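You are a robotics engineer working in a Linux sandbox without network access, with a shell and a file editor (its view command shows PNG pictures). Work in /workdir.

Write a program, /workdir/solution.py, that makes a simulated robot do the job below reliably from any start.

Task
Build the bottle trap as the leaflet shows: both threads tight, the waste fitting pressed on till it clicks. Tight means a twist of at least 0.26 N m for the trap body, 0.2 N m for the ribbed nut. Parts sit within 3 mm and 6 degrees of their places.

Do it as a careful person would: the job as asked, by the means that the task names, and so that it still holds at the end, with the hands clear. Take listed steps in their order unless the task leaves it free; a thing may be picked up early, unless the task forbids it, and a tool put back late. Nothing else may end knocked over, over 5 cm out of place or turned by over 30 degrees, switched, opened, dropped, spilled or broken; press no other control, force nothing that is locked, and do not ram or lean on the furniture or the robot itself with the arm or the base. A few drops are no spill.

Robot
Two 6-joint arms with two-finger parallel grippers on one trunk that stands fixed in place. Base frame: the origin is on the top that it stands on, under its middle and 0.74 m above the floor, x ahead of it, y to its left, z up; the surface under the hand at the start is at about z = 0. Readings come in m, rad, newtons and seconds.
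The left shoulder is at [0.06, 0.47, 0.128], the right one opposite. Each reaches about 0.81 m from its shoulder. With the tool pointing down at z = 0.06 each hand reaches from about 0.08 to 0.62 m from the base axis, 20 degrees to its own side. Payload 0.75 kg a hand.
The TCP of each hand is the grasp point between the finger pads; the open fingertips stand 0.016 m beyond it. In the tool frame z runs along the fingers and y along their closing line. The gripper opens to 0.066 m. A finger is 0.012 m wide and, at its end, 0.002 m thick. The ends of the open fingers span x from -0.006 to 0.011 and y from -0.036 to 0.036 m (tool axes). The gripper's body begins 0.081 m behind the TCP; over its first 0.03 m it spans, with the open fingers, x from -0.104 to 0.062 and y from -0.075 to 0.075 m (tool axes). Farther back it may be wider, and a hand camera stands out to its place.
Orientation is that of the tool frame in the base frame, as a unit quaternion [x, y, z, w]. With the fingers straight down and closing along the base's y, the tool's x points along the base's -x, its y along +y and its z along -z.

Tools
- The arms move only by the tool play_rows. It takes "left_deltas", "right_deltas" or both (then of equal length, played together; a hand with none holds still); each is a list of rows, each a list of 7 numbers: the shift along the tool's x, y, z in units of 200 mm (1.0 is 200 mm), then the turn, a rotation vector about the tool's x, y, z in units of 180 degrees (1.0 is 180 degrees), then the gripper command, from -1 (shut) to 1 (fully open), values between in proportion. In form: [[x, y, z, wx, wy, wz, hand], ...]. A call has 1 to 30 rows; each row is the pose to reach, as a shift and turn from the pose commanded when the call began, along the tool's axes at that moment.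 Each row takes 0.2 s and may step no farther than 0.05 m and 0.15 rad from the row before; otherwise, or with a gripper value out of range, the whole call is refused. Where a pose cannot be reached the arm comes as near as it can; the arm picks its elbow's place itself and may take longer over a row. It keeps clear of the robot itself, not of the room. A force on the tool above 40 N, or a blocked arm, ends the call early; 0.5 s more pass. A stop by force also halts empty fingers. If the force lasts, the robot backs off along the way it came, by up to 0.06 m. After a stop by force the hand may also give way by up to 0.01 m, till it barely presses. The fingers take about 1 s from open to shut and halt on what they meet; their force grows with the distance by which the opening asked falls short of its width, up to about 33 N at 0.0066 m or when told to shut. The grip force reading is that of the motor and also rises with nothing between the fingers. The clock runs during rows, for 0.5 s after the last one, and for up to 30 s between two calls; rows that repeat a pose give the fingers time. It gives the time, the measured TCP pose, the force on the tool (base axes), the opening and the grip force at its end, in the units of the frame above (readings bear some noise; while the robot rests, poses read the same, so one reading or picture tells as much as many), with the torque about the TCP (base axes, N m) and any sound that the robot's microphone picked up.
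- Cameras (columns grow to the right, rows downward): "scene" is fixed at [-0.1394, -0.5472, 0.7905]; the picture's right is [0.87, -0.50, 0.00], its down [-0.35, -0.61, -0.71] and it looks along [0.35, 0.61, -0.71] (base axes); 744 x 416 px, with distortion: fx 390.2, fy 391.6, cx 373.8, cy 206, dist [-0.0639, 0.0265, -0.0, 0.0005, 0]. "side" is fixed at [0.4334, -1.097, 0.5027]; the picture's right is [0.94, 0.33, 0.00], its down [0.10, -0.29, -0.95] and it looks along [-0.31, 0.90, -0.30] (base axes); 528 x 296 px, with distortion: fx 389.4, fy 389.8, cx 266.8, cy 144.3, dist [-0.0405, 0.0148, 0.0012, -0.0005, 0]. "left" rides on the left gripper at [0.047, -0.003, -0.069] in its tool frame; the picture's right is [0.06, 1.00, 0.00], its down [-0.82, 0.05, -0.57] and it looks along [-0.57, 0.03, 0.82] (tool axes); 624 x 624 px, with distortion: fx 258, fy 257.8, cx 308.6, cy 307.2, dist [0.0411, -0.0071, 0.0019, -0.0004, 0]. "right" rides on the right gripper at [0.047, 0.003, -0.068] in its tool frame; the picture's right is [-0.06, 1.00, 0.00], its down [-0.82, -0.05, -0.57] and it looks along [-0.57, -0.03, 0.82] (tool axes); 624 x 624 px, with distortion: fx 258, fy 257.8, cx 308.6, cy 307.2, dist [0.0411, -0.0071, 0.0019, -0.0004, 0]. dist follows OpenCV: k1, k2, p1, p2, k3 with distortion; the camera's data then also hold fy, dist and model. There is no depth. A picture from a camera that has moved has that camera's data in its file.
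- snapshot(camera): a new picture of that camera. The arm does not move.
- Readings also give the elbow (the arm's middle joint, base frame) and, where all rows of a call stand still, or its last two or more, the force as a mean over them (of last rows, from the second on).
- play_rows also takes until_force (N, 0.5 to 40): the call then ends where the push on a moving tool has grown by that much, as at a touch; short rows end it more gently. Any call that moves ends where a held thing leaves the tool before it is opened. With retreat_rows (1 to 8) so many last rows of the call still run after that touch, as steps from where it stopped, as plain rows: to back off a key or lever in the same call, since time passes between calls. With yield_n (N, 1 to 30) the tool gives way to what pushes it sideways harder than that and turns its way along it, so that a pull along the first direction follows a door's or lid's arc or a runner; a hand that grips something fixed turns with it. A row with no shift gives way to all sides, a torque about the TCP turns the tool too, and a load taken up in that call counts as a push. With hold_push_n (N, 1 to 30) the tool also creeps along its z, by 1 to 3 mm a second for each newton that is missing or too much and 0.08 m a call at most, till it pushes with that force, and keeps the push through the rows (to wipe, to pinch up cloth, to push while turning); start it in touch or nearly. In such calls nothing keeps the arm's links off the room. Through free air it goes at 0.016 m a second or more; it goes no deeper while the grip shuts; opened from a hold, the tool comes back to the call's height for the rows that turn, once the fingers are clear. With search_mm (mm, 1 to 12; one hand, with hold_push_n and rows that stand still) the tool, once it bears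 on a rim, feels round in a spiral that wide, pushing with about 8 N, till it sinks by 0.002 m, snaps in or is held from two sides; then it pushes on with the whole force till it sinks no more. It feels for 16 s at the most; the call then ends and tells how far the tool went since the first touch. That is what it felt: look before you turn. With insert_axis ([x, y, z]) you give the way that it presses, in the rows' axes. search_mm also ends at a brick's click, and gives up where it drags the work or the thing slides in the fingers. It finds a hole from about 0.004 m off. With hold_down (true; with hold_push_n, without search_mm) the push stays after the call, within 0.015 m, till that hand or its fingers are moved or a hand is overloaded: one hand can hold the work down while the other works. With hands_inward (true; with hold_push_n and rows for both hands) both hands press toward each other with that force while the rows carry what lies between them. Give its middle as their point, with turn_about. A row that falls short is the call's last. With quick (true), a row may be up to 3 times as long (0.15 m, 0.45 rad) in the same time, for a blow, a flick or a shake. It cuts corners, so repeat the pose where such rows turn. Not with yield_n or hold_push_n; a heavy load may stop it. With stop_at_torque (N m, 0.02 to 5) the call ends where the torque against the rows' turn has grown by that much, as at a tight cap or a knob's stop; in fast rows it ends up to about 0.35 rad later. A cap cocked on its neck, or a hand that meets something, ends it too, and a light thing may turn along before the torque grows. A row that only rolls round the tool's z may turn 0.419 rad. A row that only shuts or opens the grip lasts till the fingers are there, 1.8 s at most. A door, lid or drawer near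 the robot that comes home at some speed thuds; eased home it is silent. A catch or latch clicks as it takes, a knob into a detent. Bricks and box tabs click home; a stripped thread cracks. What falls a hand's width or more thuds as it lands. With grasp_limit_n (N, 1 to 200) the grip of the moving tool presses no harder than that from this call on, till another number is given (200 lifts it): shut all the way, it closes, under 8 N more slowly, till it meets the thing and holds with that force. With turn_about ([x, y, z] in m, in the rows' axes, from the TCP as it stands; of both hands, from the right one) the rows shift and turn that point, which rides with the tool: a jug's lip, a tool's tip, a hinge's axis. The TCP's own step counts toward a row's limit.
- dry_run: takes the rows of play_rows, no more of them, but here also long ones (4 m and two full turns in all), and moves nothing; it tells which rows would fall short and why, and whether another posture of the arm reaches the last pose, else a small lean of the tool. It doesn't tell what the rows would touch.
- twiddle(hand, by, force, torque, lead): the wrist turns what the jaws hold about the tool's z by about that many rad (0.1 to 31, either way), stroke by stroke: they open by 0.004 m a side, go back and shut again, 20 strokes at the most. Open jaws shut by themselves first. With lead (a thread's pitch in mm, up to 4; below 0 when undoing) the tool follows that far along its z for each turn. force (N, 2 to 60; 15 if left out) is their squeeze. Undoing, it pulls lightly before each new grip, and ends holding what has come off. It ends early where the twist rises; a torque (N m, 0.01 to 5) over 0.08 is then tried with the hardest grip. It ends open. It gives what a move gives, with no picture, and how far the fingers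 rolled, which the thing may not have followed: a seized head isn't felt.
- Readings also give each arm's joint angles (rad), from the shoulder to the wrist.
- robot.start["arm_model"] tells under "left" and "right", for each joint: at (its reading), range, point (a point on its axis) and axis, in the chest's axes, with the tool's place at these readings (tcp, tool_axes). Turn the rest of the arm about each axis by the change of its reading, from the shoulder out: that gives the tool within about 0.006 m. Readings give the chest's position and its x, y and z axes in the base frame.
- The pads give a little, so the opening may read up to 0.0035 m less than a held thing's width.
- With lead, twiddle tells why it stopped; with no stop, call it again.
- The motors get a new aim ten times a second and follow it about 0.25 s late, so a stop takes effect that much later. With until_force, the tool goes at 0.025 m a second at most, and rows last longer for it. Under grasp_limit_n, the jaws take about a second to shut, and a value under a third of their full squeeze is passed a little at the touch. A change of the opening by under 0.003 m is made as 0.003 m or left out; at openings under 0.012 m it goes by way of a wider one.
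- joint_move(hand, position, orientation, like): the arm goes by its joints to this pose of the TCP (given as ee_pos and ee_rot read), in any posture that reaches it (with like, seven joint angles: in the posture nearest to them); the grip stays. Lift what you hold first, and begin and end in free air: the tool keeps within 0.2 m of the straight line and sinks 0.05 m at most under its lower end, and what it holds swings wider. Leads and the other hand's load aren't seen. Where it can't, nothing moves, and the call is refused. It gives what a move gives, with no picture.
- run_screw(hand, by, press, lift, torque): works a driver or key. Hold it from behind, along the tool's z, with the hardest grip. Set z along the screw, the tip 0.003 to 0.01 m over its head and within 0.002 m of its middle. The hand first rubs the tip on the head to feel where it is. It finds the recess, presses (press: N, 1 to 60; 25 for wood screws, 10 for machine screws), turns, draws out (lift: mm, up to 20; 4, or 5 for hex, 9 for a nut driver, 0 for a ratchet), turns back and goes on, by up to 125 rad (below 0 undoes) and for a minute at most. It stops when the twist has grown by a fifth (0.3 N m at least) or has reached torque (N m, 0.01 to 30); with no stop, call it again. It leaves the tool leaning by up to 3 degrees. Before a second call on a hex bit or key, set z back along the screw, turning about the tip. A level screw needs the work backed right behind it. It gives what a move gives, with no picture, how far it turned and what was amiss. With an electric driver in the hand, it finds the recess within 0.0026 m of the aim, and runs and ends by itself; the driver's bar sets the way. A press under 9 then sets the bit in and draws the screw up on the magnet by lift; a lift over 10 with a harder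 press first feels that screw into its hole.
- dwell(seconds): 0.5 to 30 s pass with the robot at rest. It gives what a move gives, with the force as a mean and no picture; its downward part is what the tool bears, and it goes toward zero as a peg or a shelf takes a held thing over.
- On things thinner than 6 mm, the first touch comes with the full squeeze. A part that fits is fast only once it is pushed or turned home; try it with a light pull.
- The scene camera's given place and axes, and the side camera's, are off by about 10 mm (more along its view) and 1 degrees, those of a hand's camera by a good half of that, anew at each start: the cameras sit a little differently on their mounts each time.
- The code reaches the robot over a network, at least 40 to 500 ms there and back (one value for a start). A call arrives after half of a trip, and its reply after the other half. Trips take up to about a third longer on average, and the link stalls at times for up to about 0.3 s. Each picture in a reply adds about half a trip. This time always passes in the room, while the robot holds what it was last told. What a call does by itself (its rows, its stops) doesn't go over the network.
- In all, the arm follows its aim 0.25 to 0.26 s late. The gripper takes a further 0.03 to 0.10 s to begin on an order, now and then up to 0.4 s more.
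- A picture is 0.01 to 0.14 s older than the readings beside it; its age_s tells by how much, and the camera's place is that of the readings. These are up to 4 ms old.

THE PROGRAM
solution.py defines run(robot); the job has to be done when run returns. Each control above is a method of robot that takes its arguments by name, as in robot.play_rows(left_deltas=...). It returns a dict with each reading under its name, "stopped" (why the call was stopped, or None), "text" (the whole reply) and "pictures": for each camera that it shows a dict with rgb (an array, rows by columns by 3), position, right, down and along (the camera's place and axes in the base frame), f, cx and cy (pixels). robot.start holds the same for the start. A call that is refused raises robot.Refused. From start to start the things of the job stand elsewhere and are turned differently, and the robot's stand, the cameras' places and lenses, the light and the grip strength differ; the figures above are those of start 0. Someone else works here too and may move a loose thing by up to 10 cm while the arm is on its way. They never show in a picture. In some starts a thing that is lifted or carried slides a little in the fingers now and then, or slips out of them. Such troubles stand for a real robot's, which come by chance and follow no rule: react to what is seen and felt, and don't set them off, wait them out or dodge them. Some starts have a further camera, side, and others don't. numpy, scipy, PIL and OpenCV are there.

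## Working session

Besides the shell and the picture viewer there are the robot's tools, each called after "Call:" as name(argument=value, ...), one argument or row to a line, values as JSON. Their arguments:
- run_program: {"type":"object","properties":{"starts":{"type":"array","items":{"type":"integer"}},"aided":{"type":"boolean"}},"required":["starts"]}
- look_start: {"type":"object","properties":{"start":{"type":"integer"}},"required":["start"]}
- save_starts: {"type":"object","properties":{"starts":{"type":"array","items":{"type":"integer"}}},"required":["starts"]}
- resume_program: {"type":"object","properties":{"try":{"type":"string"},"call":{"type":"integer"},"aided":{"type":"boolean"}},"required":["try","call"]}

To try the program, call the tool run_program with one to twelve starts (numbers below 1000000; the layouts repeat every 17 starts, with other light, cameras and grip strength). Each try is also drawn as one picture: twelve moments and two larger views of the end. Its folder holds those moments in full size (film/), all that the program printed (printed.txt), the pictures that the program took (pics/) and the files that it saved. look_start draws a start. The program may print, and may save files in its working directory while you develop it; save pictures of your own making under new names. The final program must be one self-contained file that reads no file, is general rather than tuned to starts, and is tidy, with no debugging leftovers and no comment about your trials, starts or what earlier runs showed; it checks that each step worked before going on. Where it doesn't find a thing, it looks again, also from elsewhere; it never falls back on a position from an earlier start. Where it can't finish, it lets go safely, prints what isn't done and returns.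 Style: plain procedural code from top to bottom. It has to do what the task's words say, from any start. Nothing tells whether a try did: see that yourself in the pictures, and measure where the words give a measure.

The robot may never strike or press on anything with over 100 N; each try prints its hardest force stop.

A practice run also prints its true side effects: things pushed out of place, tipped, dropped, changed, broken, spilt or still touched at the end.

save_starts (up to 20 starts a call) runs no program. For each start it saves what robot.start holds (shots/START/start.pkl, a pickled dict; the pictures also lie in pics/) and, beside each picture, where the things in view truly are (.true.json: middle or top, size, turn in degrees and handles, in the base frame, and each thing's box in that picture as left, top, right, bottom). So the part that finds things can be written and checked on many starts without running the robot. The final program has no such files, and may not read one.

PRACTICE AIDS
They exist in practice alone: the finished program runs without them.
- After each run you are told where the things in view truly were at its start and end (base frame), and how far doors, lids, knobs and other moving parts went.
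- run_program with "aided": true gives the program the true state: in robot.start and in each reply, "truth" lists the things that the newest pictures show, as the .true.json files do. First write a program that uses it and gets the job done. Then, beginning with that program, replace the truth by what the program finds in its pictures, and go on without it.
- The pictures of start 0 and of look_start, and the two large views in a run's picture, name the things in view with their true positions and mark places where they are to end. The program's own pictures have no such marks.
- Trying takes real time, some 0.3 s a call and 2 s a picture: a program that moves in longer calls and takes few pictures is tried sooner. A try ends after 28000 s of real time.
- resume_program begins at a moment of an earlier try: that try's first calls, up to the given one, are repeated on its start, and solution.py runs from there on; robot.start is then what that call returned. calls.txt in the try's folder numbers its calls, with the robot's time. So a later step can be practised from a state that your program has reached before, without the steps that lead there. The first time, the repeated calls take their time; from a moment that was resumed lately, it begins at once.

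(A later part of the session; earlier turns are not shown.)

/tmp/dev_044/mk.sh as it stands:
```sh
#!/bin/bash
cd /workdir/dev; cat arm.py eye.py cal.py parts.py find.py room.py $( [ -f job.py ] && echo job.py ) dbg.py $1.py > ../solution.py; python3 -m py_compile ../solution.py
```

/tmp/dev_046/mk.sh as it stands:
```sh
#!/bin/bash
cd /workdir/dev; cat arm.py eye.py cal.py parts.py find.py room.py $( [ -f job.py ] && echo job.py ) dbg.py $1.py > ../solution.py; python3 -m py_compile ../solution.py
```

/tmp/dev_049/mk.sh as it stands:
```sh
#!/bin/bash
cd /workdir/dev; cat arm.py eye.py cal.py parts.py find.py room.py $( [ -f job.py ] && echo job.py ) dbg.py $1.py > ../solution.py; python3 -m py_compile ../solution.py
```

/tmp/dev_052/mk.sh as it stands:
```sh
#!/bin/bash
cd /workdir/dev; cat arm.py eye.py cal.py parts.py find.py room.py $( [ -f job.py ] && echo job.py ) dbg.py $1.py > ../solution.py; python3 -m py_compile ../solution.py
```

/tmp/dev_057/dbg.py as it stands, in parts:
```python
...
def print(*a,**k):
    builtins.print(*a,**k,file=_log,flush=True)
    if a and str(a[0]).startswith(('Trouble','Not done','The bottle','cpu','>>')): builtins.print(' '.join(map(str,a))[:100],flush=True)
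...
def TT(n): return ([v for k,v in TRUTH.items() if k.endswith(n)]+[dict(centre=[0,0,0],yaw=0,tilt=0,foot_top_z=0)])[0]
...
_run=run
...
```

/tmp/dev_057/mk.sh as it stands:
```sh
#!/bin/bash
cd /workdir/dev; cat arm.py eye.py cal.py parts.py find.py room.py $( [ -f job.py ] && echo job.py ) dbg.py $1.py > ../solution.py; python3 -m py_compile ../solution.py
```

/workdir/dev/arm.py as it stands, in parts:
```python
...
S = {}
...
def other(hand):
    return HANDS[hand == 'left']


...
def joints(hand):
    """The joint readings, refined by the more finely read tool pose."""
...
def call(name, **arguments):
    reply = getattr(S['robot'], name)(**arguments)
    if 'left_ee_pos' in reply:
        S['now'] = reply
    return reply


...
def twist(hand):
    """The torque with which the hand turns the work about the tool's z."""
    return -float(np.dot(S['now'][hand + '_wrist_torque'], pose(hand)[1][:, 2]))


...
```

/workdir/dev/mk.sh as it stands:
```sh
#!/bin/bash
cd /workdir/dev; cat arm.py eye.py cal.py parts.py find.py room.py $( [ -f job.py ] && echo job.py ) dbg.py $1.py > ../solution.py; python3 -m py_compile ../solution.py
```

```bash
cd /workdir/runs; for s in 120 118; do echo == $s; grep -E "do   aim|rest aim|undo aim" 062_start$s/log.txt | sed -E 's/^[-0-9.: ]*//' | tail -46 | cut -c1-140; done
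```

```text
== 120
do   aim 2.856 q5 2.850 twist 0.05 Fz 0.4 otherT 0.05 nut -90.0 body -69.0 cup -40.0 tube -131.0 [0.106, 0.132]
do   aim -2.747 q5 -2.752 twist 0.09 Fz 8.9 otherT -0.05 nut -96.0 body -69.0 cup -40.0 tube -131.0 [0.106, 0.132]
do   aim -2.647 q5 -2.653 twist 0.15 Fz 7.9 otherT -0.04 nut -101.0 body -69.0 cup -40.0 tube -131.0 [0.106, 0.132]
do   aim -2.547 q5 -2.550 twist 0.09 Fz 6.4 otherT -0.05 nut -107.0 body -69.0 cup -40.0 tube -131.0 [0.106, 0.132]
do   aim -2.447 q5 -2.454 twist 0.08 Fz 5.4 otherT -0.05 nut -113.0 body -69.0 cup -40.0 tube -131.0 [0.106, 0.132]
do   aim -2.347 q5 -2.353 twist 0.11 Fz 5.2 otherT -0.04 nut -118.0 body -69.0 cup -40.0 tube -131.0 [0.106, 0.132]
do   aim -2.247 q5 -2.247 twist 0.06 Fz 7.8 otherT -0.03 nut -124.0 body -69.0 cup -40.0 tube -131.0 [0.106, 0.132]
do   aim -2.147 q5 -2.152 twist 0.12 Fz 10.3 otherT -0.04 nut -130.0 body -69.0 cup -40.0 tube -131.0 [0.106, 0.132]
do   aim -2.047 q5 -2.051 twist 0.09 Fz 7.4 otherT -0.03 nut -136.0 body -69.0 cup -40.0 tube -131.0 [0.106, 0.132]
do   aim -1.947 q5 -1.951 twist 0.07 Fz 2.1 otherT -0.04 nut -141.0 body -69.0 cup -40.0 tube -131.0 [0.106, 0.132]
do   aim -1.847 q5 -1.854 twist 0.15 Fz 2.3 otherT -0.07 nut -147.0 body -69.0 cup -40.0 tube -131.0 [0.106, 0.132]
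do   aim -1.747 q5 -1.759 twist 0.19 Fz 2.9 otherT -0.16 nut -152.0 body -69.0 cup -40.0 tube -131.0 [0.106, 0.132]
do   aim -1.647 q5 -1.667 twist 0.26 Fz 3.5 otherT -0.23 nut -158.0 body -69.0 cup -40.0 tube -131.0 [0.106, 0.132]
do   aim -1.607 q5 -1.623 twist 0.30 Fz 5.9 otherT -0.2 nut -160.0 body -69.0 cup -40.0 tube -131.0 [0.106, 0.132]
do   aim -1.567 q5 -1.588 twist 0.29 Fz 4.8 otherT -0.26 nut -162.0 body -69.0 cup -40.0 tube -131.0 [0.106, 0.132]
do   aim -1.527 q5 -1.531 twist 0.04 Fz 6.5 otherT -0.05 nut -165.0 body -69.0 cup -40.0 tube -131.0 [0.106, 0.132]
do   aim -1.427 q5 -1.449 twist 0.39 Fz 1.3 otherT -0.29 nut -170.0 body -69.0 cup -40.0 tube -131.0 [0.105, 0.132]
do   aim -1.387 q5 -1.412 twist 0.43 Fz 5.8 otherT -0.27 nut -172.0 body -69.0 cup -40.0 tube -131.0 [0.105, 0.132]
do   aim -1.347 q5 -1.389 twist 0.65 Fz 13.5 otherT -0.43 nut -173.0 body -70.0 cup -40.0 tube -131.0 [0.106, 0.132]
rest aim -1.389 q5 -1.389 twist 0.01 Fz 0.6 otherT -0.17 nut -173.0 body -70.0 cup -40.0 tube -131.0 [0.106, 0.132]
undo aim -1.419 q5 -1.393 twist -0.33 Fz -0.5 otherT 0.18 nut -173.0 body -70.0 cup -40.0 tube -131.0 [0.106, 0.132]
undo aim -1.449 q5 -1.417 twist -0.44 Fz -0.3 otherT 0.26 nut -171.0 body -70.0 cup -40.0 tube -131.0 [0.106, 0.132]
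undo aim -1.479 q5 -1.450 twist -0.42 Fz -0.3 otherT 0.28 nut -169.0 body -70.0 cup -40.0 tube -131.0 [0.106, 0.132]
undo aim -1.509 q5 -1.477 twist -0.44 Fz 0.1 otherT 0.26 nut -168.0 body -70.0 cup -40.0 tube -131.0 [0.106, 0.132]
undo aim -1.539 q5 -1.532 twist -0.10 Fz 0.7 otherT 0.04 nut -165.0 body -70.0 cup -40.0 tube -131.0 [0.106, 0.132]
undo aim -1.569 q5 -1.562 twist -0.09 Fz 0.1 otherT 0.04 nut -163.0 body -70.0 cup -40.0 tube -131.0 [0.106, 0.132]
undo aim -1.599 q5 -1.572 twist -0.37 Fz 0.6 otherT 0.24 nut -163.0 body -70.0 cup -40.0 tube -131.0 [0.106, 0.132]
undo aim -1.629 q5 -1.604 twist -0.33 Fz 0.1 otherT 0.24 nut -161.0 body -70.0 cup -40.0 tube -131.0 [0.106, 0.132]
undo aim -1.659 q5 -1.637 twist -0.34 Fz -0.9 otherT 0.21 nut -159.0 body -70.0 cup -40.0 tube -131.0 [0.106, 0.132]
undo aim -1.689 q5 -1.667 twist -0.32 Fz -0.5 otherT 0.19 nut -157.0 body -70.0 cup -40.0 tube -131.0 [0.106, 0.132]
undo aim -1.719 q5 -1.698 twist -0.28 Fz 0.4 otherT 0.2 nut -155.0 body -70.0 cup -40.0 tube -131.0 [0.106, 0.132]
undo aim -1.749 q5 -1.728 twist -0.27 Fz -0.6 otherT 0.14 nut -154.0 body -70.0 cup -40.0 tube -131.0 [0.106, 0.132]
undo aim -1.779 q5 -1.761 twist -0.19 Fz 0.4 otherT 0.14 nut -152.0 body -70.0 cup -40.0 tube -131.0 [0.106, 0.132]
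undo aim -1.809 q5 -1.791 twist -0.26 Fz -0.4 otherT 0.18 nut -150.0 body -70.0 cup -40.0 tube -131.0 [0.106, 0.132]
undo aim -1.839 q5 -1.822 twist -0.19 Fz -0.6 otherT 0.12 nut -148.0 body -70.0 cup -40.0 tube -131.0 [0.106, 0.132]
undo aim -1.869 q5 -1.855 twist -0.14 Fz 0.0 otherT 0.1 nut -146.0 body -70.0 cup -40.0 tube -131.0 [0.106, 0.132]
undo aim -1.899 q5 -1.888 twist -0.11 Fz -0.5 otherT 0.15 nut -144.0 body -70.0 cup -40.0 tube -131.0 [0.106, 0.132]
undo aim -1.929 q5 -1.922 twist -0.12 Fz 0.4 otherT 0.12 nut -142.0 body -70.0 cup -40.0 tube -131.0 [0.106, 0.132]
undo aim -1.959 q5 -1.951 twist -0.11 Fz 0.9 otherT 0.02 nut -141.0 body -70.0 cup -40.0 tube -131.0 [0.106, 0.132]
undo aim -1.989 q5 -1.977 twist -0.08 Fz 0.0 otherT 0.1 nut -139.0 body -70.0 cup -40.0 tube -131.0 [0.106, 0.132]
undo aim -2.019 q5 -2.005 twist -0.07 Fz 0.6 otherT 0.07 nut -138.0 body -70.0 cup -40.0 tube -131.0 [0.106, 0.132]
undo aim -2.049 q5 -2.043 twist -0.10 Fz 0.2 otherT 0.1 nut -136.0 body -70.0 cup -40.0 tube -131.0 [0.106, 0.132]
undo aim -2.079 q5 -2.073 twist -0.09 Fz 0.6 otherT 0.07 nut -134.0 body -70.0 cup -40.0 tube -131.0 [0.106, 0.132]
undo aim -2.109 q5 -2.105 twist -0.08 Fz -0.6 otherT 0.06 nut -132.0 body -70.0 cup -40.0 tube -131.0 [0.106, 0.132]
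undo aim -2.139 q5 -2.133 twist -0.14 Fz -0.4 otherT 0.08 nut -130.0 body -70.0 cup -40.0 tube -131.0 [0.106, 0.132]
undo aim -2.169 q5 -2.161 twist -0.10 Fz -0.1 otherT 0.08 nut -129.0 body -70.0 cup -40.0 tube -131.0 [0.106, 0.132]
== 118
do   aim -2.450 q5 -2.457 twist 0.14 Fz 9.7 otherT -0.05 nut 165.0 body -70.0 cup -8.0 tube 53.0 [0.106, 0.132]
do   aim -2.350 q5 -2.354 twist 0.11 Fz 10.2 otherT -0.05 nut 159.0 body -70.0 cup -8.0 tube 53.0 [0.106, 0.132]
do   aim -2.250 q5 -2.258 twist 0.06 Fz 6.1 otherT -0.01 nut 153.0 body -70.0 cup -8.0 tube 53.0 [0.106, 0.132]
do   aim -2.150 q5 -2.157 twist 0.08 Fz 6.4 otherT -0.01 nut 148.0 body -70.0 cup -8.0 tube 53.0 [0.106, 0.132]
do   aim -2.050 q5 -2.058 twist 0.08 Fz 6.5 otherT -0.07 nut 142.0 body -70.0 cup -8.0 tube 53.0 [0.106, 0.132]
do   aim -1.950 q5 -1.958 twist 0.09 Fz 10.6 otherT -0.1 nut 137.0 body -70.0 cup -8.0 tube 53.0 [0.106, 0.132]
do   aim -1.850 q5 -1.857 twist 0.09 Fz 5.9 otherT -0.07 nut 131.0 body -70.0 cup -8.0 tube 53.0 [0.106, 0.132]
do   aim -1.750 q5 -1.761 twist 0.19 Fz 8.7 otherT -0.11 nut 125.0 body -70.0 cup -8.0 tube 53.0 [0.106, 0.132]
do   aim -1.650 q5 -1.669 twist 0.27 Fz 12.2 otherT -0.16 nut 120.0 body -70.0 cup -8.0 tube 53.0 [0.106, 0.132]
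do   aim -1.610 q5 -1.628 twist 0.26 Fz 8.5 otherT -0.15 nut 118.0 body -70.0 cup -8.0 tube 53.0 [0.106, 0.132]
do   aim -1.570 q5 -1.593 twist 0.33 Fz 8.2 otherT -0.26 nut 116.0 body -70.0 cup -8.0 tube 53.0 [0.106, 0.132]
do   aim -1.530 q5 -1.555 twist 0.29 Fz 5.6 otherT -0.22 nut 114.0 body -70.0 cup -8.0 tube 53.0 [0.106, 0.132]
do   aim -1.490 q5 -1.513 twist 0.37 Fz 10.1 otherT -0.27 nut 112.0 body -70.0 cup -8.0 tube 53.0 [0.106, 0.132]
do   aim -1.450 q5 -1.477 twist 0.38 Fz 10.9 otherT -0.22 nut 110.0 body -70.0 cup -8.0 tube 53.0 [0.106, 0.132]
do   aim -1.410 q5 -1.442 twist 0.45 Fz 10.5 otherT -0.24 nut 108.0 body -70.0 cup -8.0 tube 53.0 [0.106, 0.132]
do   aim -1.370 q5 -1.396 twist 0.32 Fz 4.9 otherT -0.28 nut 105.0 body -70.0 cup -8.0 tube 53.0 [0.105, 0.132]
do   aim -1.330 q5 -1.361 twist 0.42 Fz 7.0 otherT -0.33 nut 104.0 body -70.0 cup -8.0 tube 53.0 [0.105, 0.132]
do   aim -1.290 q5 -1.326 twist 0.55 Fz 6.7 otherT -0.36 nut 102.0 body -70.0 cup -8.0 tube 53.0 [0.105, 0.132]
do   aim -1.250 q5 -1.295 twist 0.66 Fz 10.0 otherT -0.5 nut 102.0 body -70.0 cup -8.0 tube 53.0 [0.106, 0.132]
rest aim -1.295 q5 -1.297 twist -0.01 Fz -0.2 otherT -0.13 nut 102.0 body -70.0 cup -8.0 tube 53.0 [0.106, 0.132]
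undo aim -1.325 q5 -1.299 twist -0.42 Fz -2.8 otherT 0.19 nut 102.0 body -70.0 cup -8.0 tube 53.0 [0.106, 0.132]
undo aim -1.355 q5 -1.328 twist -0.44 Fz 0.3 otherT 0.31 nut 104.0 body -70.0 cup -8.0 tube 53.0 [0.106, 0.132]
undo aim -1.385 q5 -1.354 twist -0.46 Fz -1.2 otherT 0.25 nut 105.0 body -70.0 cup -8.0 tube 53.0 [0.106, 0.132]
undo aim -1.415 q5 -1.393 twist -0.34 Fz 0.0 otherT 0.27 nut 108.0 body -70.0 cup -8.0 tube 53.0 [0.106, 0.132]
undo aim -1.445 q5 -1.421 twist -0.41 Fz 0.3 otherT 0.25 nut 109.0 body -70.0 cup -8.0 tube 53.0 [0.106, 0.132]
undo aim -1.475 q5 -1.452 twist -0.45 Fz -1.3 otherT 0.25 nut 111.0 body -70.0 cup -8.0 tube 53.0 [0.106, 0.132]
undo aim -1.505 q5 -1.480 twist -0.41 Fz 0.0 otherT 0.19 nut 113.0 body -70.0 cup -8.0 tube 53.0 [0.106, 0.132]
undo aim -1.535 q5 -1.511 twist -0.35 Fz -0.4 otherT 0.28 nut 114.0 body -70.0 cup -8.0 tube 53.0 [0.106, 0.132]
undo aim -1.565 q5 -1.543 twist -0.32 Fz 0.6 otherT 0.24 nut 116.0 body -70.0 cup -8.0 tube 53.0 [0.106, 0.132]
undo aim -1.595 q5 -1.576 twist -0.29 Fz 0.4 otherT 0.22 nut 118.0 body -70.0 cup -8.0 tube 53.0 [0.106, 0.132]
undo aim -1.625 q5 -1.606 twist -0.28 Fz 0.0 otherT 0.21 nut 120.0 body -70.0 cup -8.0 tube 53.0 [0.106, 0.132]
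undo aim -1.655 q5 -1.642 twist -0.25 Fz 0.3 otherT 0.16 nut 122.0 body -70.0 cup -8.0 tube 53.0 [0.106, 0.132]
undo aim -1.685 q5 -1.674 twist -0.20 Fz 0.8 otherT 0.12 nut 124.0 body -70.0 cup -8.0 tube 53.0 [0.106, 0.132]
undo aim -1.715 q5 -1.705 twist -0.18 Fz -0.9 otherT 0.16 nut 125.0 body -70.0 cup -8.0 tube 53.0 [0.106, 0.132]
undo aim -1.745 q5 -1.738 twist -0.16 Fz 0.1 otherT 0.08 nut 127.0 body -70.0 cup -8.0 tube 53.0 [0.106, 0.132]
undo aim -1.775 q5 -1.765 twist -0.15 Fz -0.3 otherT 0.12 nut 129.0 body -70.0 cup -8.0 tube 53.0 [0.106, 0.132]
undo aim -1.805 q5 -1.799 twist -0.09 Fz -0.8 otherT 0.12 nut 131.0 body -70.0 cup -8.0 tube 53.0 [0.106, 0.132]
undo aim -1.835 q5 -1.831 twist -0.03 Fz 0.0 otherT 0.05 nut 133.0 body -70.0 cup -8.0 tube 53.0 [0.106, 0.132]
undo aim -1.865 q5 -1.862 twist -0.08 Fz 0.7 otherT 0.06 nut 134.0 body -70.0 cup -8.0 tube 53.0 [0.106, 0.132]
undo aim -1.895 q5 -1.894 twist -0.07 Fz 0.2 otherT 0.06 nut 136.0 body -70.0 cup -8.0 tube 53.0 [0.106, 0.132]
undo aim -1.925 q5 -1.920 twist -0.04 Fz -0.5 otherT 0.09 nut 138.0 body -70.0 cup -8.0 tube 53.0 [0.106, 0.132]
undo aim -1.955 q5 -1.951 twist -0.07 Fz -0.7 otherT 0.03 nut 140.0 body -70.0 cup -8.0 tube 53.0 [0.106, 0.132]
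undo aim -1.985 q5 -1.979 twist -0.03 Fz 10.1 otherT -0.03 nut 141.0 body -70.0 cup -8.0 tube 53.0 [0.106, 0.132]
undo aim -2.015 q5 -2.012 twist -0.01 Fz 7.8 otherT 0.05 nut 143.0 body -70.0 cup -8.0 tube 53.0 [0.106, 0.132]
undo aim -2.045 q5 -2.046 twist 0.02 Fz 0.8 otherT 0.04 nut 145.0 body -70.0 cup -8.0 tube 53.0 [0.106, 0.132]
undo aim -2.075 q5 -2.072 twist -0.13 Fz -0.2 otherT 0.08 nut 147.0 body -70.0 cup -8.0 tube 53.0 [0.106, 0.132]
```

```bash
cd /workdir/dev; cat > e3.py <<'EOF'

STEPS=[STEPS[0],STEPS[1],STEPS[3]]
PATIENCE=3
_tighten=tighten; _roll=roll
def row(hand,tag):
    call('snapshot',camera='scene'); o=other(hand)
    print(tag,'aim %.3f q5 %.3f twist %.2f'%(S['aim'][hand][5],joints(hand)[5],twist(hand)),'Fz',S['now'][hand+'_force'][2],'otherT',S['now'][o+'_wrist_torque'][2],'body',TT('body')['yaw'],'cup',TT('cup')['yaw'],TT('body')['foot_top_z'],TT('cup')['foot_top_z'])
def roll(hand,a):
    if a>0.11: row(hand,'pre ')
    _roll(hand,a)
    if a>0: row(hand,'do  ')
def tighten(hand,name,new_stroke):
    _tighten(hand,name,new_stroke)
    row(hand,'rest')
    for k in range(26): roll(hand,-0.03); row(hand,'undo')
    raise SystemExit
def run(robot):
    try: _run(robot)
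    except SystemExit: pass
EOF
./mk.sh e3
```

```text
(no output)
```

Call:
run_program(
  starts=[120,118],
  aided=true,
)

```text
start 120: the program ran to its end; ended at 496 s after 360 calls; force stops 0; side effects: trap cup is still touched; trap body is still touched; picture: runs/063_start120/film.png
truly, at the start (base frame, m): sediment cup middle [0.13, 0.022, 0.024], turned -118.0 degrees; sealing ring middle [0.088, 0.196, 0.014], turned -75.0 degrees; dip tube middle [0.266, 0.191, 0.067], turned 166.0 degrees; rubber washer middle [0.072, -0.211, 0.015], turned -75.0 degrees; waste strainer middle [0.185, -0.273, 0.021], turned -108.0 degrees; trap body middle [0.173, 0.246, 0.043], turned -75.0 degrees; ribbed nut middle [0.103, -0.291, 0.017], turned -75.0 degrees; waste fitting middle [0.199, -0.183, 0.027], turned -75.0 degrees; trap leaflet middle [0.481, -0.027, 0.133], turned -92.0 degrees; trap parts tray middle [0.156, 0.213, 0.009], turned -75.0 degrees; waste parts tray middle [0.151, -0.237, 0.007], turned -75.0 degrees
truly, at the end (base frame, m): sediment cup middle [0.165, 0.007, 0.096], turned -76.0 degrees; sealing ring middle [0.088, 0.196, 0.014], turned -75.0 degrees; dip tube middle [0.266, 0.191, 0.067], turned 166.0 degrees; rubber washer middle [0.072, -0.211, 0.015], turned -75.0 degrees; waste strainer middle [0.185, -0.273, 0.021], turned -108.0 degrees; trap body middle [0.172, -0.005, 0.151], turned -63.0 degrees; ribbed nut middle [0.103, -0.291, 0.017], turned -75.0 degrees; waste fitting middle [0.199, -0.183, 0.027], turned -75.0 degrees; trap parts tray middle [0.156, 0.213, 0.009], turned -75.0 degrees; waste parts tray middle [0.151, -0.237, 0.007], turned -75.0 degrees; trap leaflet middle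 [0.481, -0.027, 0.133], turned -92.0 degrees

start 118: the program ran to its end; ended at 536 s after 397 calls; force stops 0; side effects: trap cup is still touched; trap body is still touched; picture: runs/063_start118/film.png
truly, at the start (base frame, m): sediment cup middle [0.128, 0.032, 0.024], turned -86.0 degrees; sealing ring middle [0.033, 0.25, 0.014], turned -96.0 degrees; dip tube middle [0.211, 0.203, 0.067], turned -21.0 degrees; rubber washer middle [0.04, -0.177, 0.015], turned -88.0 degrees; waste strainer middle [0.167, -0.263, 0.021], turned -88.0 degrees; trap body middle [0.131, 0.267, 0.043], turned -96.0 degrees; ribbed nut middle [0.018, -0.296, 0.017], turned -131.0 degrees; waste fitting middle [0.22, -0.148, 0.027], turned 151.0 degrees; waste parts tray middle [0.111, -0.22, 0.007], turned -88.0 degrees; trap leaflet middle [0.441, 0.082, 0.133], turned -81.0 degrees; trap parts tray middle [0.103, 0.243, 0.009], turned -96.0 degrees
truly, at the end (base frame, m): sediment cup middle [0.166, 0.005, 0.097], turned -46.0 degrees; sealing ring middle [0.033, 0.25, 0.014], turned -96.0 degrees; dip tube middle [0.211, 0.203, 0.067], turned -21.0 degrees; rubber washer middle [0.04, -0.177, 0.015], turned -88.0 degrees; waste strainer middle [0.167, -0.263, 0.021], turned -88.0 degrees; trap body middle [0.165, -0.009, 0.152], turned -92.0 degrees; ribbed nut middle [0.018, -0.296, 0.017], turned -131.0 degrees; waste fitting middle [0.22, -0.148, 0.027], turned 151.0 degrees; waste parts tray middle [0.111, -0.22, 0.007], turned -88.0 degrees; trap parts tray middle [0.103, 0.243, 0.009], turned -96.0 degrees; trap leaflet middle [0.441, 0.082, 0.133], turned -81.0 degrees
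Trouble: the left arm was stopped: stopped in row 6 (left hand): the held thing left the tool; the c
```

```bash
cd /workdir/runs; for s in 120 118; do echo == $s; grep -E "do   aim|rest aim|undo aim|pre  aim" 063_start$s/log.txt | sed -E 's/^[-0-9.: ]*//' > /tmp/x.txt; head -5 /tmp/x.txt| cut -c1-140; echo ...; tail -44 /tmp/x.txt | head -36| cut -c1-140; done; grep -E "do   aim|pre  aim|TRUTH (body|cup)" 062_start120/log.txt | sed -E 's/^[-0-9.: ]*//' | head -62 | cut -c1-140
```

```text
== 120
pre  aim 0.037 q5 0.037 twist -0.03 Fz 22.5 otherT 0.01 body -93.0 cup -65.0 [0.045, 0.125] [0.0, 0.049]
do   aim 2.850 q5 2.841 twist 0.06 Fz 16.7 otherT -0.03 body 107.0 cup -74.0 [0.044, 0.125] [0.0, 0.049]
pre  aim -2.855 q5 -2.855 twist -0.02 Fz 14.0 otherT -0.02 body 106.0 cup -75.0 [0.045, 0.123] [0.0, 0.048]
do   aim 2.850 q5 2.845 twist 0.09 Fz 11.9 otherT -0.03 body 139.0 cup -76.0 [0.042, 0.12] [0.0, 0.048]
pre  aim -2.848 q5 -2.850 twist 0.04 Fz 0.7 otherT 0.08 body 139.0 cup -76.0 [0.11, 0.189] [0.068, 0.116]
...
do   aim 0.439 q5 0.431 twist 0.11 Fz -3.1 otherT -0.07 body -50.0 cup -76.0 [0.11, 0.19] [0.07, 0.119]
do   aim 0.539 q5 0.531 twist 0.12 Fz -3.0 otherT -0.06 body -55.0 cup -76.0 [0.11, 0.19] [0.07, 0.12]
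do   aim 0.639 q5 0.632 twist 0.07 Fz -5.2 otherT -0.02 body -61.0 cup -76.0 [0.11, 0.19] [0.07, 0.12]
do   aim 0.739 q5 0.731 twist 0.07 Fz 0.7 otherT -0.02 body -67.0 cup -76.0 [0.11, 0.19] [0.07, 0.12]
do   aim 0.839 q5 0.833 twist 0.10 Fz -4.6 otherT -0.04 body -73.0 cup -76.0 [0.11, 0.19] [0.07, 0.12]
do   aim 0.939 q5 0.930 twist 0.15 Fz -2.1 otherT -0.06 body -78.0 cup -76.0 [0.11, 0.19] [0.07, 0.12]
do   aim 1.039 q5 1.025 twist 0.24 Fz -2.5 otherT -0.15 body -84.0 cup -76.0 [0.11, 0.19] [0.07, 0.12]
do   aim 1.079 q5 1.065 twist 0.27 Fz -2.5 otherT -0.23 body -86.0 cup -76.0 [0.11, 0.19] [0.07, 0.12]
do   aim 1.119 q5 1.101 twist 0.30 Fz -1.9 otherT -0.25 body -88.0 cup -76.0 [0.11, 0.19] [0.07, 0.12]
do   aim 1.159 q5 1.134 twist 0.30 Fz -5.3 otherT -0.21 body -90.0 cup -76.0 [0.11, 0.19] [0.07, 0.12]
do   aim 1.199 q5 1.176 twist 0.37 Fz -2.7 otherT -0.25 body -93.0 cup -76.0 [0.11, 0.19] [0.07, 0.12]
do   aim 1.239 q5 1.213 twist 0.39 Fz -6.0 otherT -0.2 body -95.0 cup -76.0 [0.11, 0.19] [0.07, 0.12]
do   aim 1.279 q5 1.251 twist 0.40 Fz -2.2 otherT -0.3 body -97.0 cup -76.0 [0.11, 0.19] [0.07, 0.12]
do   aim 1.319 q5 1.292 twist 0.40 Fz 3.4 otherT -0.36 body -99.0 cup -76.0 [0.11, 0.19] [0.07, 0.12]
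do   aim 1.359 q5 1.330 twist 0.43 Fz -4.4 otherT -0.25 body -101.0 cup -76.0 [0.11, 0.19] [0.07, 0.12]
do   aim 1.399 q5 1.370 twist 0.48 Fz 3.4 otherT -0.38 body -104.0 cup -76.0 [0.11, 0.19] [0.07, 0.12]
do   aim 1.439 q5 1.395 twist 0.67 Fz -1.1 otherT -0.49 body -104.0 cup -76.0 [0.11, 0.189] [0.07, 0.12]
rest aim 1.395 q5 1.394 twist -0.03 Fz 5.2 otherT -0.13 body -104.0 cup -76.0 [0.11, 0.189] [0.07, 0.119]
undo aim 1.365 q5 1.384 twist -0.26 Fz 7.2 otherT 0.09 body -103.0 cup -76.0 [0.11, 0.189] [0.07, 0.119]
undo aim 1.335 q5 1.356 twist -0.34 Fz 4.5 otherT 0.21 body -103.0 cup -76.0 [0.11, 0.189] [0.07, 0.119]
undo aim 1.305 q5 1.333 twist -0.40 Fz -2.1 otherT 0.26 body -103.0 cup -76.0 [0.11, 0.189] [0.07, 0.119]
undo aim 1.275 q5 1.306 twist -0.39 Fz -3.1 otherT 0.29 body -102.0 cup -76.0 [0.11, 0.189] [0.07, 0.119]
undo aim 1.245 q5 1.272 twist -0.42 Fz 3.5 otherT 0.29 body -100.0 cup -76.0 [0.11, 0.189] [0.07, 0.119]
undo aim 1.215 q5 1.241 twist -0.43 Fz -1.6 otherT 0.32 body -98.0 cup -76.0 [0.11, 0.189] [0.07, 0.119]
undo aim 1.185 q5 1.218 twist -0.41 Fz -1.8 otherT 0.28 body -97.0 cup -76.0 [0.11, 0.189] [0.07, 0.119]
undo aim 1.155 q5 1.180 twist -0.40 Fz -7.0 otherT 0.24 body -95.0 cup -76.0 [0.11, 0.189] [0.07, 0.119]
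undo aim 1.125 q5 1.154 twist -0.34 Fz 2.9 otherT 0.25 body -93.0 cup -76.0 [0.11, 0.189] [0.07, 0.119]
undo aim 1.095 q5 1.122 twist -0.30 Fz -2.8 otherT 0.33 body -92.0 cup -76.0 [0.11, 0.189] [0.07, 0.119]
undo aim 1.065 q5 1.087 twist -0.33 Fz 2.4 otherT 0.24 body -90.0 cup -76.0 [0.11, 0.189] [0.07, 0.119]
undo aim 1.035 q5 1.052 twist -0.27 Fz -2.1 otherT 0.23 body -88.0 cup -76.0 [0.11, 0.189] [0.07, 0.119]
undo aim 1.005 q5 1.028 twist -0.26 Fz 2.8 otherT 0.22 body -86.0 cup -76.0 [0.11, 0.189] [0.07, 0.119]
undo aim 0.975 q5 0.991 twist -0.25 Fz 2.3 otherT 0.15 body -84.0 cup -76.0 [0.11, 0.189] [0.07, 0.119]
undo aim 0.945 q5 0.958 twist -0.21 Fz -5.0 otherT 0.18 body -82.0 cup -76.0 [0.11, 0.189] [0.071, 0.119]
undo aim 0.915 q5 0.932 twist -0.17 Fz -0.9 otherT 0.22 body -81.0 cup -76.0 [0.11, 0.189] [0.071, 0.119]
undo aim 0.885 q5 0.897 twist -0.14 Fz -8.9 otherT 0.14 body -79.0 cup -76.0 [0.111, 0.19] [0.071, 0.119]
undo aim 0.855 q5 0.862 twist -0.09 Fz -4.1 otherT 0.18 body -77.0 cup -76.0 [0.111, 0.19] [0.071, 0.12]
== 118
pre  aim -0.019 q5 -0.017 twist -0.03 Fz 19.7 otherT 0.0 body -133.0 cup -43.0 [0.046, 0.124] [0.0, 0.048]
do   aim 2.848 q5 2.843 twist -0.01 Fz 14.0 otherT -0.01 body 64.0 cup -44.0 [0.045, 0.123] [0.0, 0.048]
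pre  aim -2.852 q5 -2.852 twist -0.05 Fz 21.8 otherT 0.0 body 64.0 cup -43.0 [0.045, 0.123] [0.0, 0.048]
do   aim 2.850 q5 2.844 twist 0.10 Fz 14.1 otherT -0.04 body 101.0 cup -46.0 [0.042, 0.12] [0.0, 0.048]
pre  aim -2.845 q5 -2.845 twist 0.01 Fz -0.4 otherT -0.08 body 101.0 cup -45.0 [0.111, 0.189] [0.069, 0.117]
...
do   aim 0.355 q5 0.351 twist 0.07 Fz -4.5 otherT 0.01 body -82.0 cup -45.0 [0.11, 0.19] [0.07, 0.12]
do   aim 0.455 q5 0.450 twist 0.07 Fz 2.9 otherT -0.05 body -87.0 cup -45.0 [0.11, 0.19] [0.07, 0.12]
do   aim 0.555 q5 0.550 twist 0.08 Fz -2.2 otherT -0.02 body -93.0 cup -45.0 [0.11, 0.19] [0.07, 0.12]
do   aim 0.655 q5 0.651 twist 0.10 Fz 2.2 otherT -0.06 body -99.0 cup -45.0 [0.11, 0.19] [0.071, 0.12]
do   aim 0.755 q5 0.749 twist 0.10 Fz -1.9 otherT -0.01 body -105.0 cup -45.0 [0.11, 0.19] [0.071, 0.12]
do   aim 0.855 q5 0.850 twist 0.13 Fz -2.8 otherT -0.07 body -110.0 cup -45.0 [0.11, 0.19] [0.071, 0.12]
do   aim 0.955 q5 0.941 twist 0.23 Fz -1.1 otherT -0.13 body -116.0 cup -45.0 [0.11, 0.19] [0.071, 0.12]
do   aim 0.995 q5 0.981 twist 0.23 Fz 0.3 otherT -0.16 body -118.0 cup -45.0 [0.11, 0.19] [0.071, 0.12]
do   aim 1.035 q5 1.016 twist 0.30 Fz -0.2 otherT -0.22 body -120.0 cup -45.0 [0.11, 0.19] [0.071, 0.12]
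do   aim 1.075 q5 1.056 twist 0.31 Fz -0.4 otherT -0.2 body -122.0 cup -45.0 [0.111, 0.19] [0.071, 0.12]
do   aim 1.115 q5 1.098 twist 0.33 Fz -0.2 otherT -0.25 body -125.0 cup -45.0 [0.111, 0.19] [0.071, 0.12]
do   aim 1.155 q5 1.129 twist 0.39 Fz -5.3 otherT -0.23 body -126.0 cup -46.0 [0.111, 0.19] [0.071, 0.12]
do   aim 1.195 q5 1.168 twist 0.43 Fz -2.9 otherT -0.28 body -129.0 cup -46.0 [0.111, 0.19] [0.071, 0.12]
do   aim 1.235 q5 1.210 twist 0.44 Fz -1.7 otherT -0.26 body -131.0 cup -46.0 [0.111, 0.19] [0.071, 0.12]
do   aim 1.275 q5 1.244 twist 0.42 Fz -2.8 otherT -0.29 body -133.0 cup -46.0 [0.111, 0.19] [0.071, 0.12]
do   aim 1.315 q5 1.285 twist 0.53 Fz -3.2 otherT -0.33 body -135.0 cup -46.0 [0.111, 0.19] [0.071, 0.12]
do   aim 1.355 q5 1.309 twist 0.68 Fz 3.1 otherT -0.6 body -135.0 cup -46.0 [0.111, 0.19] [0.071, 0.12]
rest aim 1.309 q5 1.307 twist 0.04 Fz -9.7 otherT -0.1 body -135.0 cup -46.0 [0.111, 0.19] [0.071, 0.12]
undo aim 1.279 q5 1.302 twist -0.32 Fz -6.3 otherT 0.21 body -135.0 cup -46.0 [0.111, 0.19] [0.072, 0.12]
undo aim 1.249 q5 1.278 twist -0.45 Fz -0.9 otherT 0.26 body -134.0 cup -46.0 [0.111, 0.19] [0.072, 0.12]
undo aim 1.219 q5 1.244 twist -0.42 Fz -6.3 otherT 0.31 body -133.0 cup -46.0 [0.111, 0.191] [0.072, 0.121]
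undo aim 1.189 q5 1.222 twist -0.39 Fz -6.5 otherT 0.29 body -131.0 cup -46.0 [0.111, 0.191] [0.072, 0.121]
undo aim 1.159 q5 1.190 twist -0.42 Fz -6.2 otherT 0.34 body -130.0 cup -46.0 [0.112, 0.191] [0.072, 0.121]
undo aim 1.129 q5 1.157 twist -0.39 Fz -5.0 otherT 0.3 body -128.0 cup -46.0 [0.112, 0.191] [0.072, 0.121]
undo aim 1.099 q5 1.122 twist -0.36 Fz -5.8 otherT 0.29 body -126.0 cup -46.0 [0.112, 0.191] [0.072, 0.121]
undo aim 1.069 q5 1.096 twist -0.31 Fz -5.6 otherT 0.28 body -124.0 cup -45.0 [0.112, 0.191] [0.072, 0.121]
undo aim 1.039 q5 1.063 twist -0.34 Fz -2.2 otherT 0.25 body -122.0 cup -45.0 [0.112, 0.191] [0.072, 0.121]
undo aim 1.009 q5 1.031 twist -0.30 Fz -1.7 otherT 0.24 body -121.0 cup -45.0 [0.112, 0.191] [0.072, 0.121]
undo aim 0.979 q5 0.999 twist -0.24 Fz -1.1 otherT 0.23 body -119.0 cup -45.0 [0.112, 0.191] [0.072, 0.121]
undo aim 0.949 q5 0.960 twist -0.22 Fz -1.5 otherT 0.2 body -116.0 cup -45.0 [0.112, 0.191] [0.072, 0.121]
undo aim 0.919 q5 0.932 twist -0.22 Fz -2.9 otherT 0.18 body -115.0 cup -45.0 [0.112, 0.191] [0.072, 0.121]
undo aim 0.889 q5 0.899 twist -0.17 Fz -2.5 otherT 0.2 body -113.0 cup -45.0 [0.112, 0.191] [0.072, 0.121]
undo aim 0.859 q5 0.867 twist -0.14 Fz 0.5 otherT 0.14 body -111.0 cup -45.0 [0.112, 0.191] [0.072, 0.121]
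undo aim 0.829 q5 0.843 twist -0.12 Fz -3.1 otherT 0.16 body -110.0 cup -45.0 [0.112, 0.191] [0.072, 0.121]
undo aim 0.799 q5 0.807 twist -0.11 Fz -2.8 otherT 0.14 body -108.0 cup -45.0 [0.112, 0.191] [0.072, 0.121]
undo aim 0.769 q5 0.777 twist -0.09 Fz -1.8 otherT 0.11 body -106.0 cup -45.0 [0.112, 0.191] [0.072, 0.121]
TRUTH cup [0.168, 0.002, 0.024] yaw -65.0 tilt 0 [0.0, 0.048] 
TRUTH cup [0.168, 0.002, 0.024] yaw -65.0 tilt 0 [0.0, 0.048] 
TRUTH body [0.167, -0.011, 0.091] yaw -93.0 tilt 0 [0.051, 0.13] 
TRUTH cup [0.168, 0.002, 0.024] yaw -65.0 tilt 0 [0.0, 0.048] 
TRUTH body [0.164, 0.016, 0.084] yaw 107.0 tilt 0 [0.045, 0.123] 
TRUTH cup [0.168, 0.004, 0.024] yaw -65.0 tilt 0 [0.0, 0.048] 
TRUTH body [0.159, 0.012, 0.082] yaw 139.0 tilt 1 [0.042, 0.121] 
TRUTH cup [0.17, 0.005, 0.025] yaw -69.0 tilt 1 [0.0, 0.049] 
do   aim -1.774 q5 -1.785 twist 0.09 Fz -7.7 otherT -0.15 nut -75.0 body 76.0 cup -71.0 tube 166.0 [0.004, 0.03]
do   aim -1.674 q5 -1.681 twist 0.08 Fz -8.4 otherT -0.14 nut -75.0 body 70.0 cup -71.0 tube 166.0 [0.004, 0.03]
do   aim -1.574 q5 -1.583 twist 0.06 Fz 0.0 otherT -0.07 nut -75.0 body 64.0 cup -71.0 tube 166.0 [0.004, 0.03]
do   aim -1.474 q5 -1.477 twist 0.10 Fz -0.9 otherT -0.06 nut -75.0 body 58.0 cup -71.0 tube 166.0 [0.004, 0.03]
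do   aim -1.374 q5 -1.384 twist 0.10 Fz 4.4 otherT -0.13 nut -75.0 body 53.0 cup -71.0 tube 166.0 [0.004, 0.03]
do   aim -1.274 q5 -1.281 twist 0.12 Fz 4.3 otherT -0.17 nut -75.0 body 47.0 cup -71.0 tube 166.0 [0.004, 0.03]
do   aim -1.174 q5 -1.180 twist 0.10 Fz -1.3 otherT -0.09 nut -75.0 body 41.0 cup -71.0 tube 166.0 [0.004, 0.03]
do   aim -1.074 q5 -1.077 twist 0.08 Fz -1.6 otherT -0.14 nut -75.0 body 35.0 cup -71.0 tube 166.0 [0.004, 0.03]
do   aim -0.974 q5 -0.981 twist 0.10 Fz -1.2 otherT -0.16 nut -75.0 body 29.0 cup -71.0 tube 166.0 [0.004, 0.03]
do   aim -0.874 q5 -0.881 twist 0.10 Fz -2.1 otherT -0.12 nut -75.0 body 24.0 cup -71.0 tube 166.0 [0.004, 0.03]
do   aim -0.774 q5 -0.778 twist 0.10 Fz 2.2 otherT -0.15 nut -75.0 body 18.0 cup -71.0 tube 166.0 [0.004, 0.03]
do   aim -0.674 q5 -0.679 twist 0.09 Fz -1.8 otherT -0.11 nut -75.0 body 12.0 cup -71.0 tube 166.0 [0.004, 0.03]
do   aim -0.574 q5 -0.586 twist 0.05 Fz 8.7 otherT -0.06 nut -75.0 body 7.0 cup -71.0 tube 166.0 [0.004, 0.03]
do   aim -0.474 q5 -0.473 twist 0.12 Fz -3.6 otherT -0.09 nut -75.0 body 0.0 cup -71.0 tube 166.0 [0.004, 0.03]
do   aim -0.374 q5 -0.380 twist 0.10 Fz -10.2 otherT -0.22 nut -75.0 body -5.0 cup -71.0 tube 166.0 [0.004, 0.03]
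do   aim -0.274 q5 -0.284 twist 0.06 Fz 7.9 otherT -0.05 nut -75.0 body -11.0 cup -71.0 tube 166.0 [0.004, 0.03]
do   aim -0.174 q5 -0.178 twist 0.09 Fz -4.0 otherT -0.07 nut -75.0 body -17.0 cup -71.0 tube 166.0 [0.004, 0.03]
do   aim -0.074 q5 -0.084 twist 0.06 Fz -11.9 otherT -0.22 nut -75.0 body -22.0 cup -71.0 tube 166.0 [0.004, 0.03]
do   aim 0.026 q5 0.016 twist 0.08 Fz 7.9 otherT -0.04 nut -75.0 body -28.0 cup -71.0 tube 166.0 [0.004, 0.03]
do   aim 0.126 q5 0.122 twist 0.07 Fz -3.0 otherT 0.01 nut -75.0 body -34.0 cup -71.0 tube 166.0 [0.004, 0.03]
do   aim 0.226 q5 0.223 twist 0.07 Fz -6.6 otherT -0.03 nut -75.0 body -40.0 cup -71.0 tube 166.0 [0.004, 0.03]
do   aim 0.326 q5 0.316 twist 0.06 Fz 9.0 otherT -0.03 nut -75.0 body -45.0 cup -71.0 tube 166.0 [0.004, 0.03]
do   aim 0.426 q5 0.415 twist 0.09 Fz -7.6 otherT -0.12 nut -75.0 body -51.0 cup -71.0 tube 166.0 [0.004, 0.03]
do   aim 0.526 q5 0.522 twist 0.08 Fz 4.5 otherT 0.04 nut -75.0 body -57.0 cup -71.0 tube 166.0 [0.004, 0.03]
do   aim 0.626 q5 0.619 twist 0.09 Fz -9.4 otherT -0.07 nut -75.0 body -63.0 cup -71.0 tube 166.0 [0.004, 0.03]
do   aim 0.726 q5 0.724 twist 0.05 Fz 3.5 otherT 0.01 nut -75.0 body -69.0 cup -71.0 tube 166.0 [0.004, 0.03]
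do   aim 0.826 q5 0.824 twist 0.12 Fz -8.8 otherT -0.02 nut -75.0 body -75.0 cup -71.0 tube 166.0 [0.004, 0.03]
do   aim 0.926 q5 0.918 twist 0.05 Fz 3.9 otherT 0.0 nut -75.0 body -80.0 cup -71.0 tube 166.0 [0.004, 0.03]
do   aim 1.026 q5 1.025 twist 0.09 Fz -8.6 otherT -0.01 nut -75.0 body -86.0 cup -71.0 tube 166.0 [0.004, 0.03]
do   aim 1.126 q5 1.120 twist 0.05 Fz 4.1 otherT 0.02 nut -75.0 body -92.0 cup -71.0 tube 166.0 [0.004, 0.03]
do   aim 1.226 q5 1.225 twist 0.12 Fz -12.0 otherT -0.07 nut -75.0 body -98.0 cup -71.0 tube 166.0 [0.004, 0.03]
do   aim 1.326 q5 1.285 twist 0.64 Fz -12.4 otherT -0.47 nut -75.0 body -101.0 cup -71.0 tube 166.0 [0.004, 0.03]
TRUTH body [0.167, -0.01, 0.151] yaw -101.0 tilt 1 [0.112, 0.191] 
TRUTH cup [0.17, 0.004, 0.097] yaw -71.0 tilt 1 [0.072, 0.121] 
TRUTH body [0.172, -0.006, 0.079] yaw -69.0 tilt 0 [0.04, 0.118] 
TRUTH cup [0.167, 0.006, 0.024] yaw -39.0 tilt 0 [0.0, 0.048] 
TRUTH cup [0.167, 0.006, 0.024] yaw -39.0 tilt 0 [0.0, 0.048] 
TRUTH cup [0.166, 0.007, 0.024] yaw -39.0 tilt 0 [0.0, 0.048] 
TRUTH cup [0.166, 0.005, 0.024] yaw -39.0 tilt 0 [0.0, 0.048] 
TRUTH cup [0.166, 0.005, 0.024] yaw -39.0 tilt 0 [0.0, 0.048] 
do   aim 2.406 q5 2.396 twist 0.07 Fz 8.7 otherT 0.01 nut -64.0 body -69.0 cup -40.0 tube -131.0 [0.106, 0.133]
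do   aim 2.506 q5 2.501 twist 0.02 Fz 3.4 otherT -0.03 nut -70.0 body -69.0 cup -40.0 tube -131.0 [0.106, 0.133]
do   aim 2.606 q5 2.601 twist 0.08 Fz 5.2 otherT 0.01 nut -76.0 body -69.0 cup -40.0 tube -131.0 [0.106, 0.133]
do   aim 2.706 q5 2.702 twist 0.06 Fz 1.7 otherT 0.02 nut -82.0 body -69.0 cup -40.0 tube -131.0 [0.106, 0.132]
do   aim 2.806 q5 2.800 twist 0.06 Fz 2.7 otherT 0.01 nut -87.0 body -69.0 cup -40.0 tube -131.0 [0.106, 0.132]
do   aim 2.856 q5 2.850 twist 0.05 Fz 0.4 otherT 0.05 nut -90.0 body -69.0 cup -40.0 tube -131.0 [0.106, 0.132]
do   aim -2.747 q5 -2.752 twist 0.09 Fz 8.9 otherT -0.05 nut -96.0 body -69.0 cup -40.0 tube -131.0 [0.106, 0.132]
do   aim -2.647 q5 -2.653 twist 0.15 Fz 7.9 otherT -0.04 nut -101.0 body -69.0 cup -40.0 tube -131.0 [0.106, 0.132]
do   aim -2.547 q5 -2.550 twist 0.09 Fz 6.4 otherT -0.05 nut -107.0 body -69.0 cup -40.0 tube -131.0 [0.106, 0.132]
do   aim -2.447 q5 -2.454 twist 0.08 Fz 5.4 otherT -0.05 nut -113.0 body -69.0 cup -40.0 tube -131.0 [0.106, 0.132]
do   aim -2.347 q5 -2.353 twist 0.11 Fz 5.2 otherT -0.04 nut -118.0 body -69.0 cup -40.0 tube -131.0 [0.106, 0.132]
do   aim -2.247 q5 -2.247 twist 0.06 Fz 7.8 otherT -0.03 nut -124.0 body -69.0 cup -40.0 tube -131.0 [0.106, 0.132]
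do   aim -2.147 q5 -2.152 twist 0.12 Fz 10.3 otherT -0.04 nut -130.0 body -69.0 cup -40.0 tube -131.0 [0.106, 0.132]
do   aim -2.047 q5 -2.051 twist 0.09 Fz 7.4 otherT -0.03 nut -136.0 body -69.0 cup -40.0 tube -131.0 [0.106, 0.132]
```

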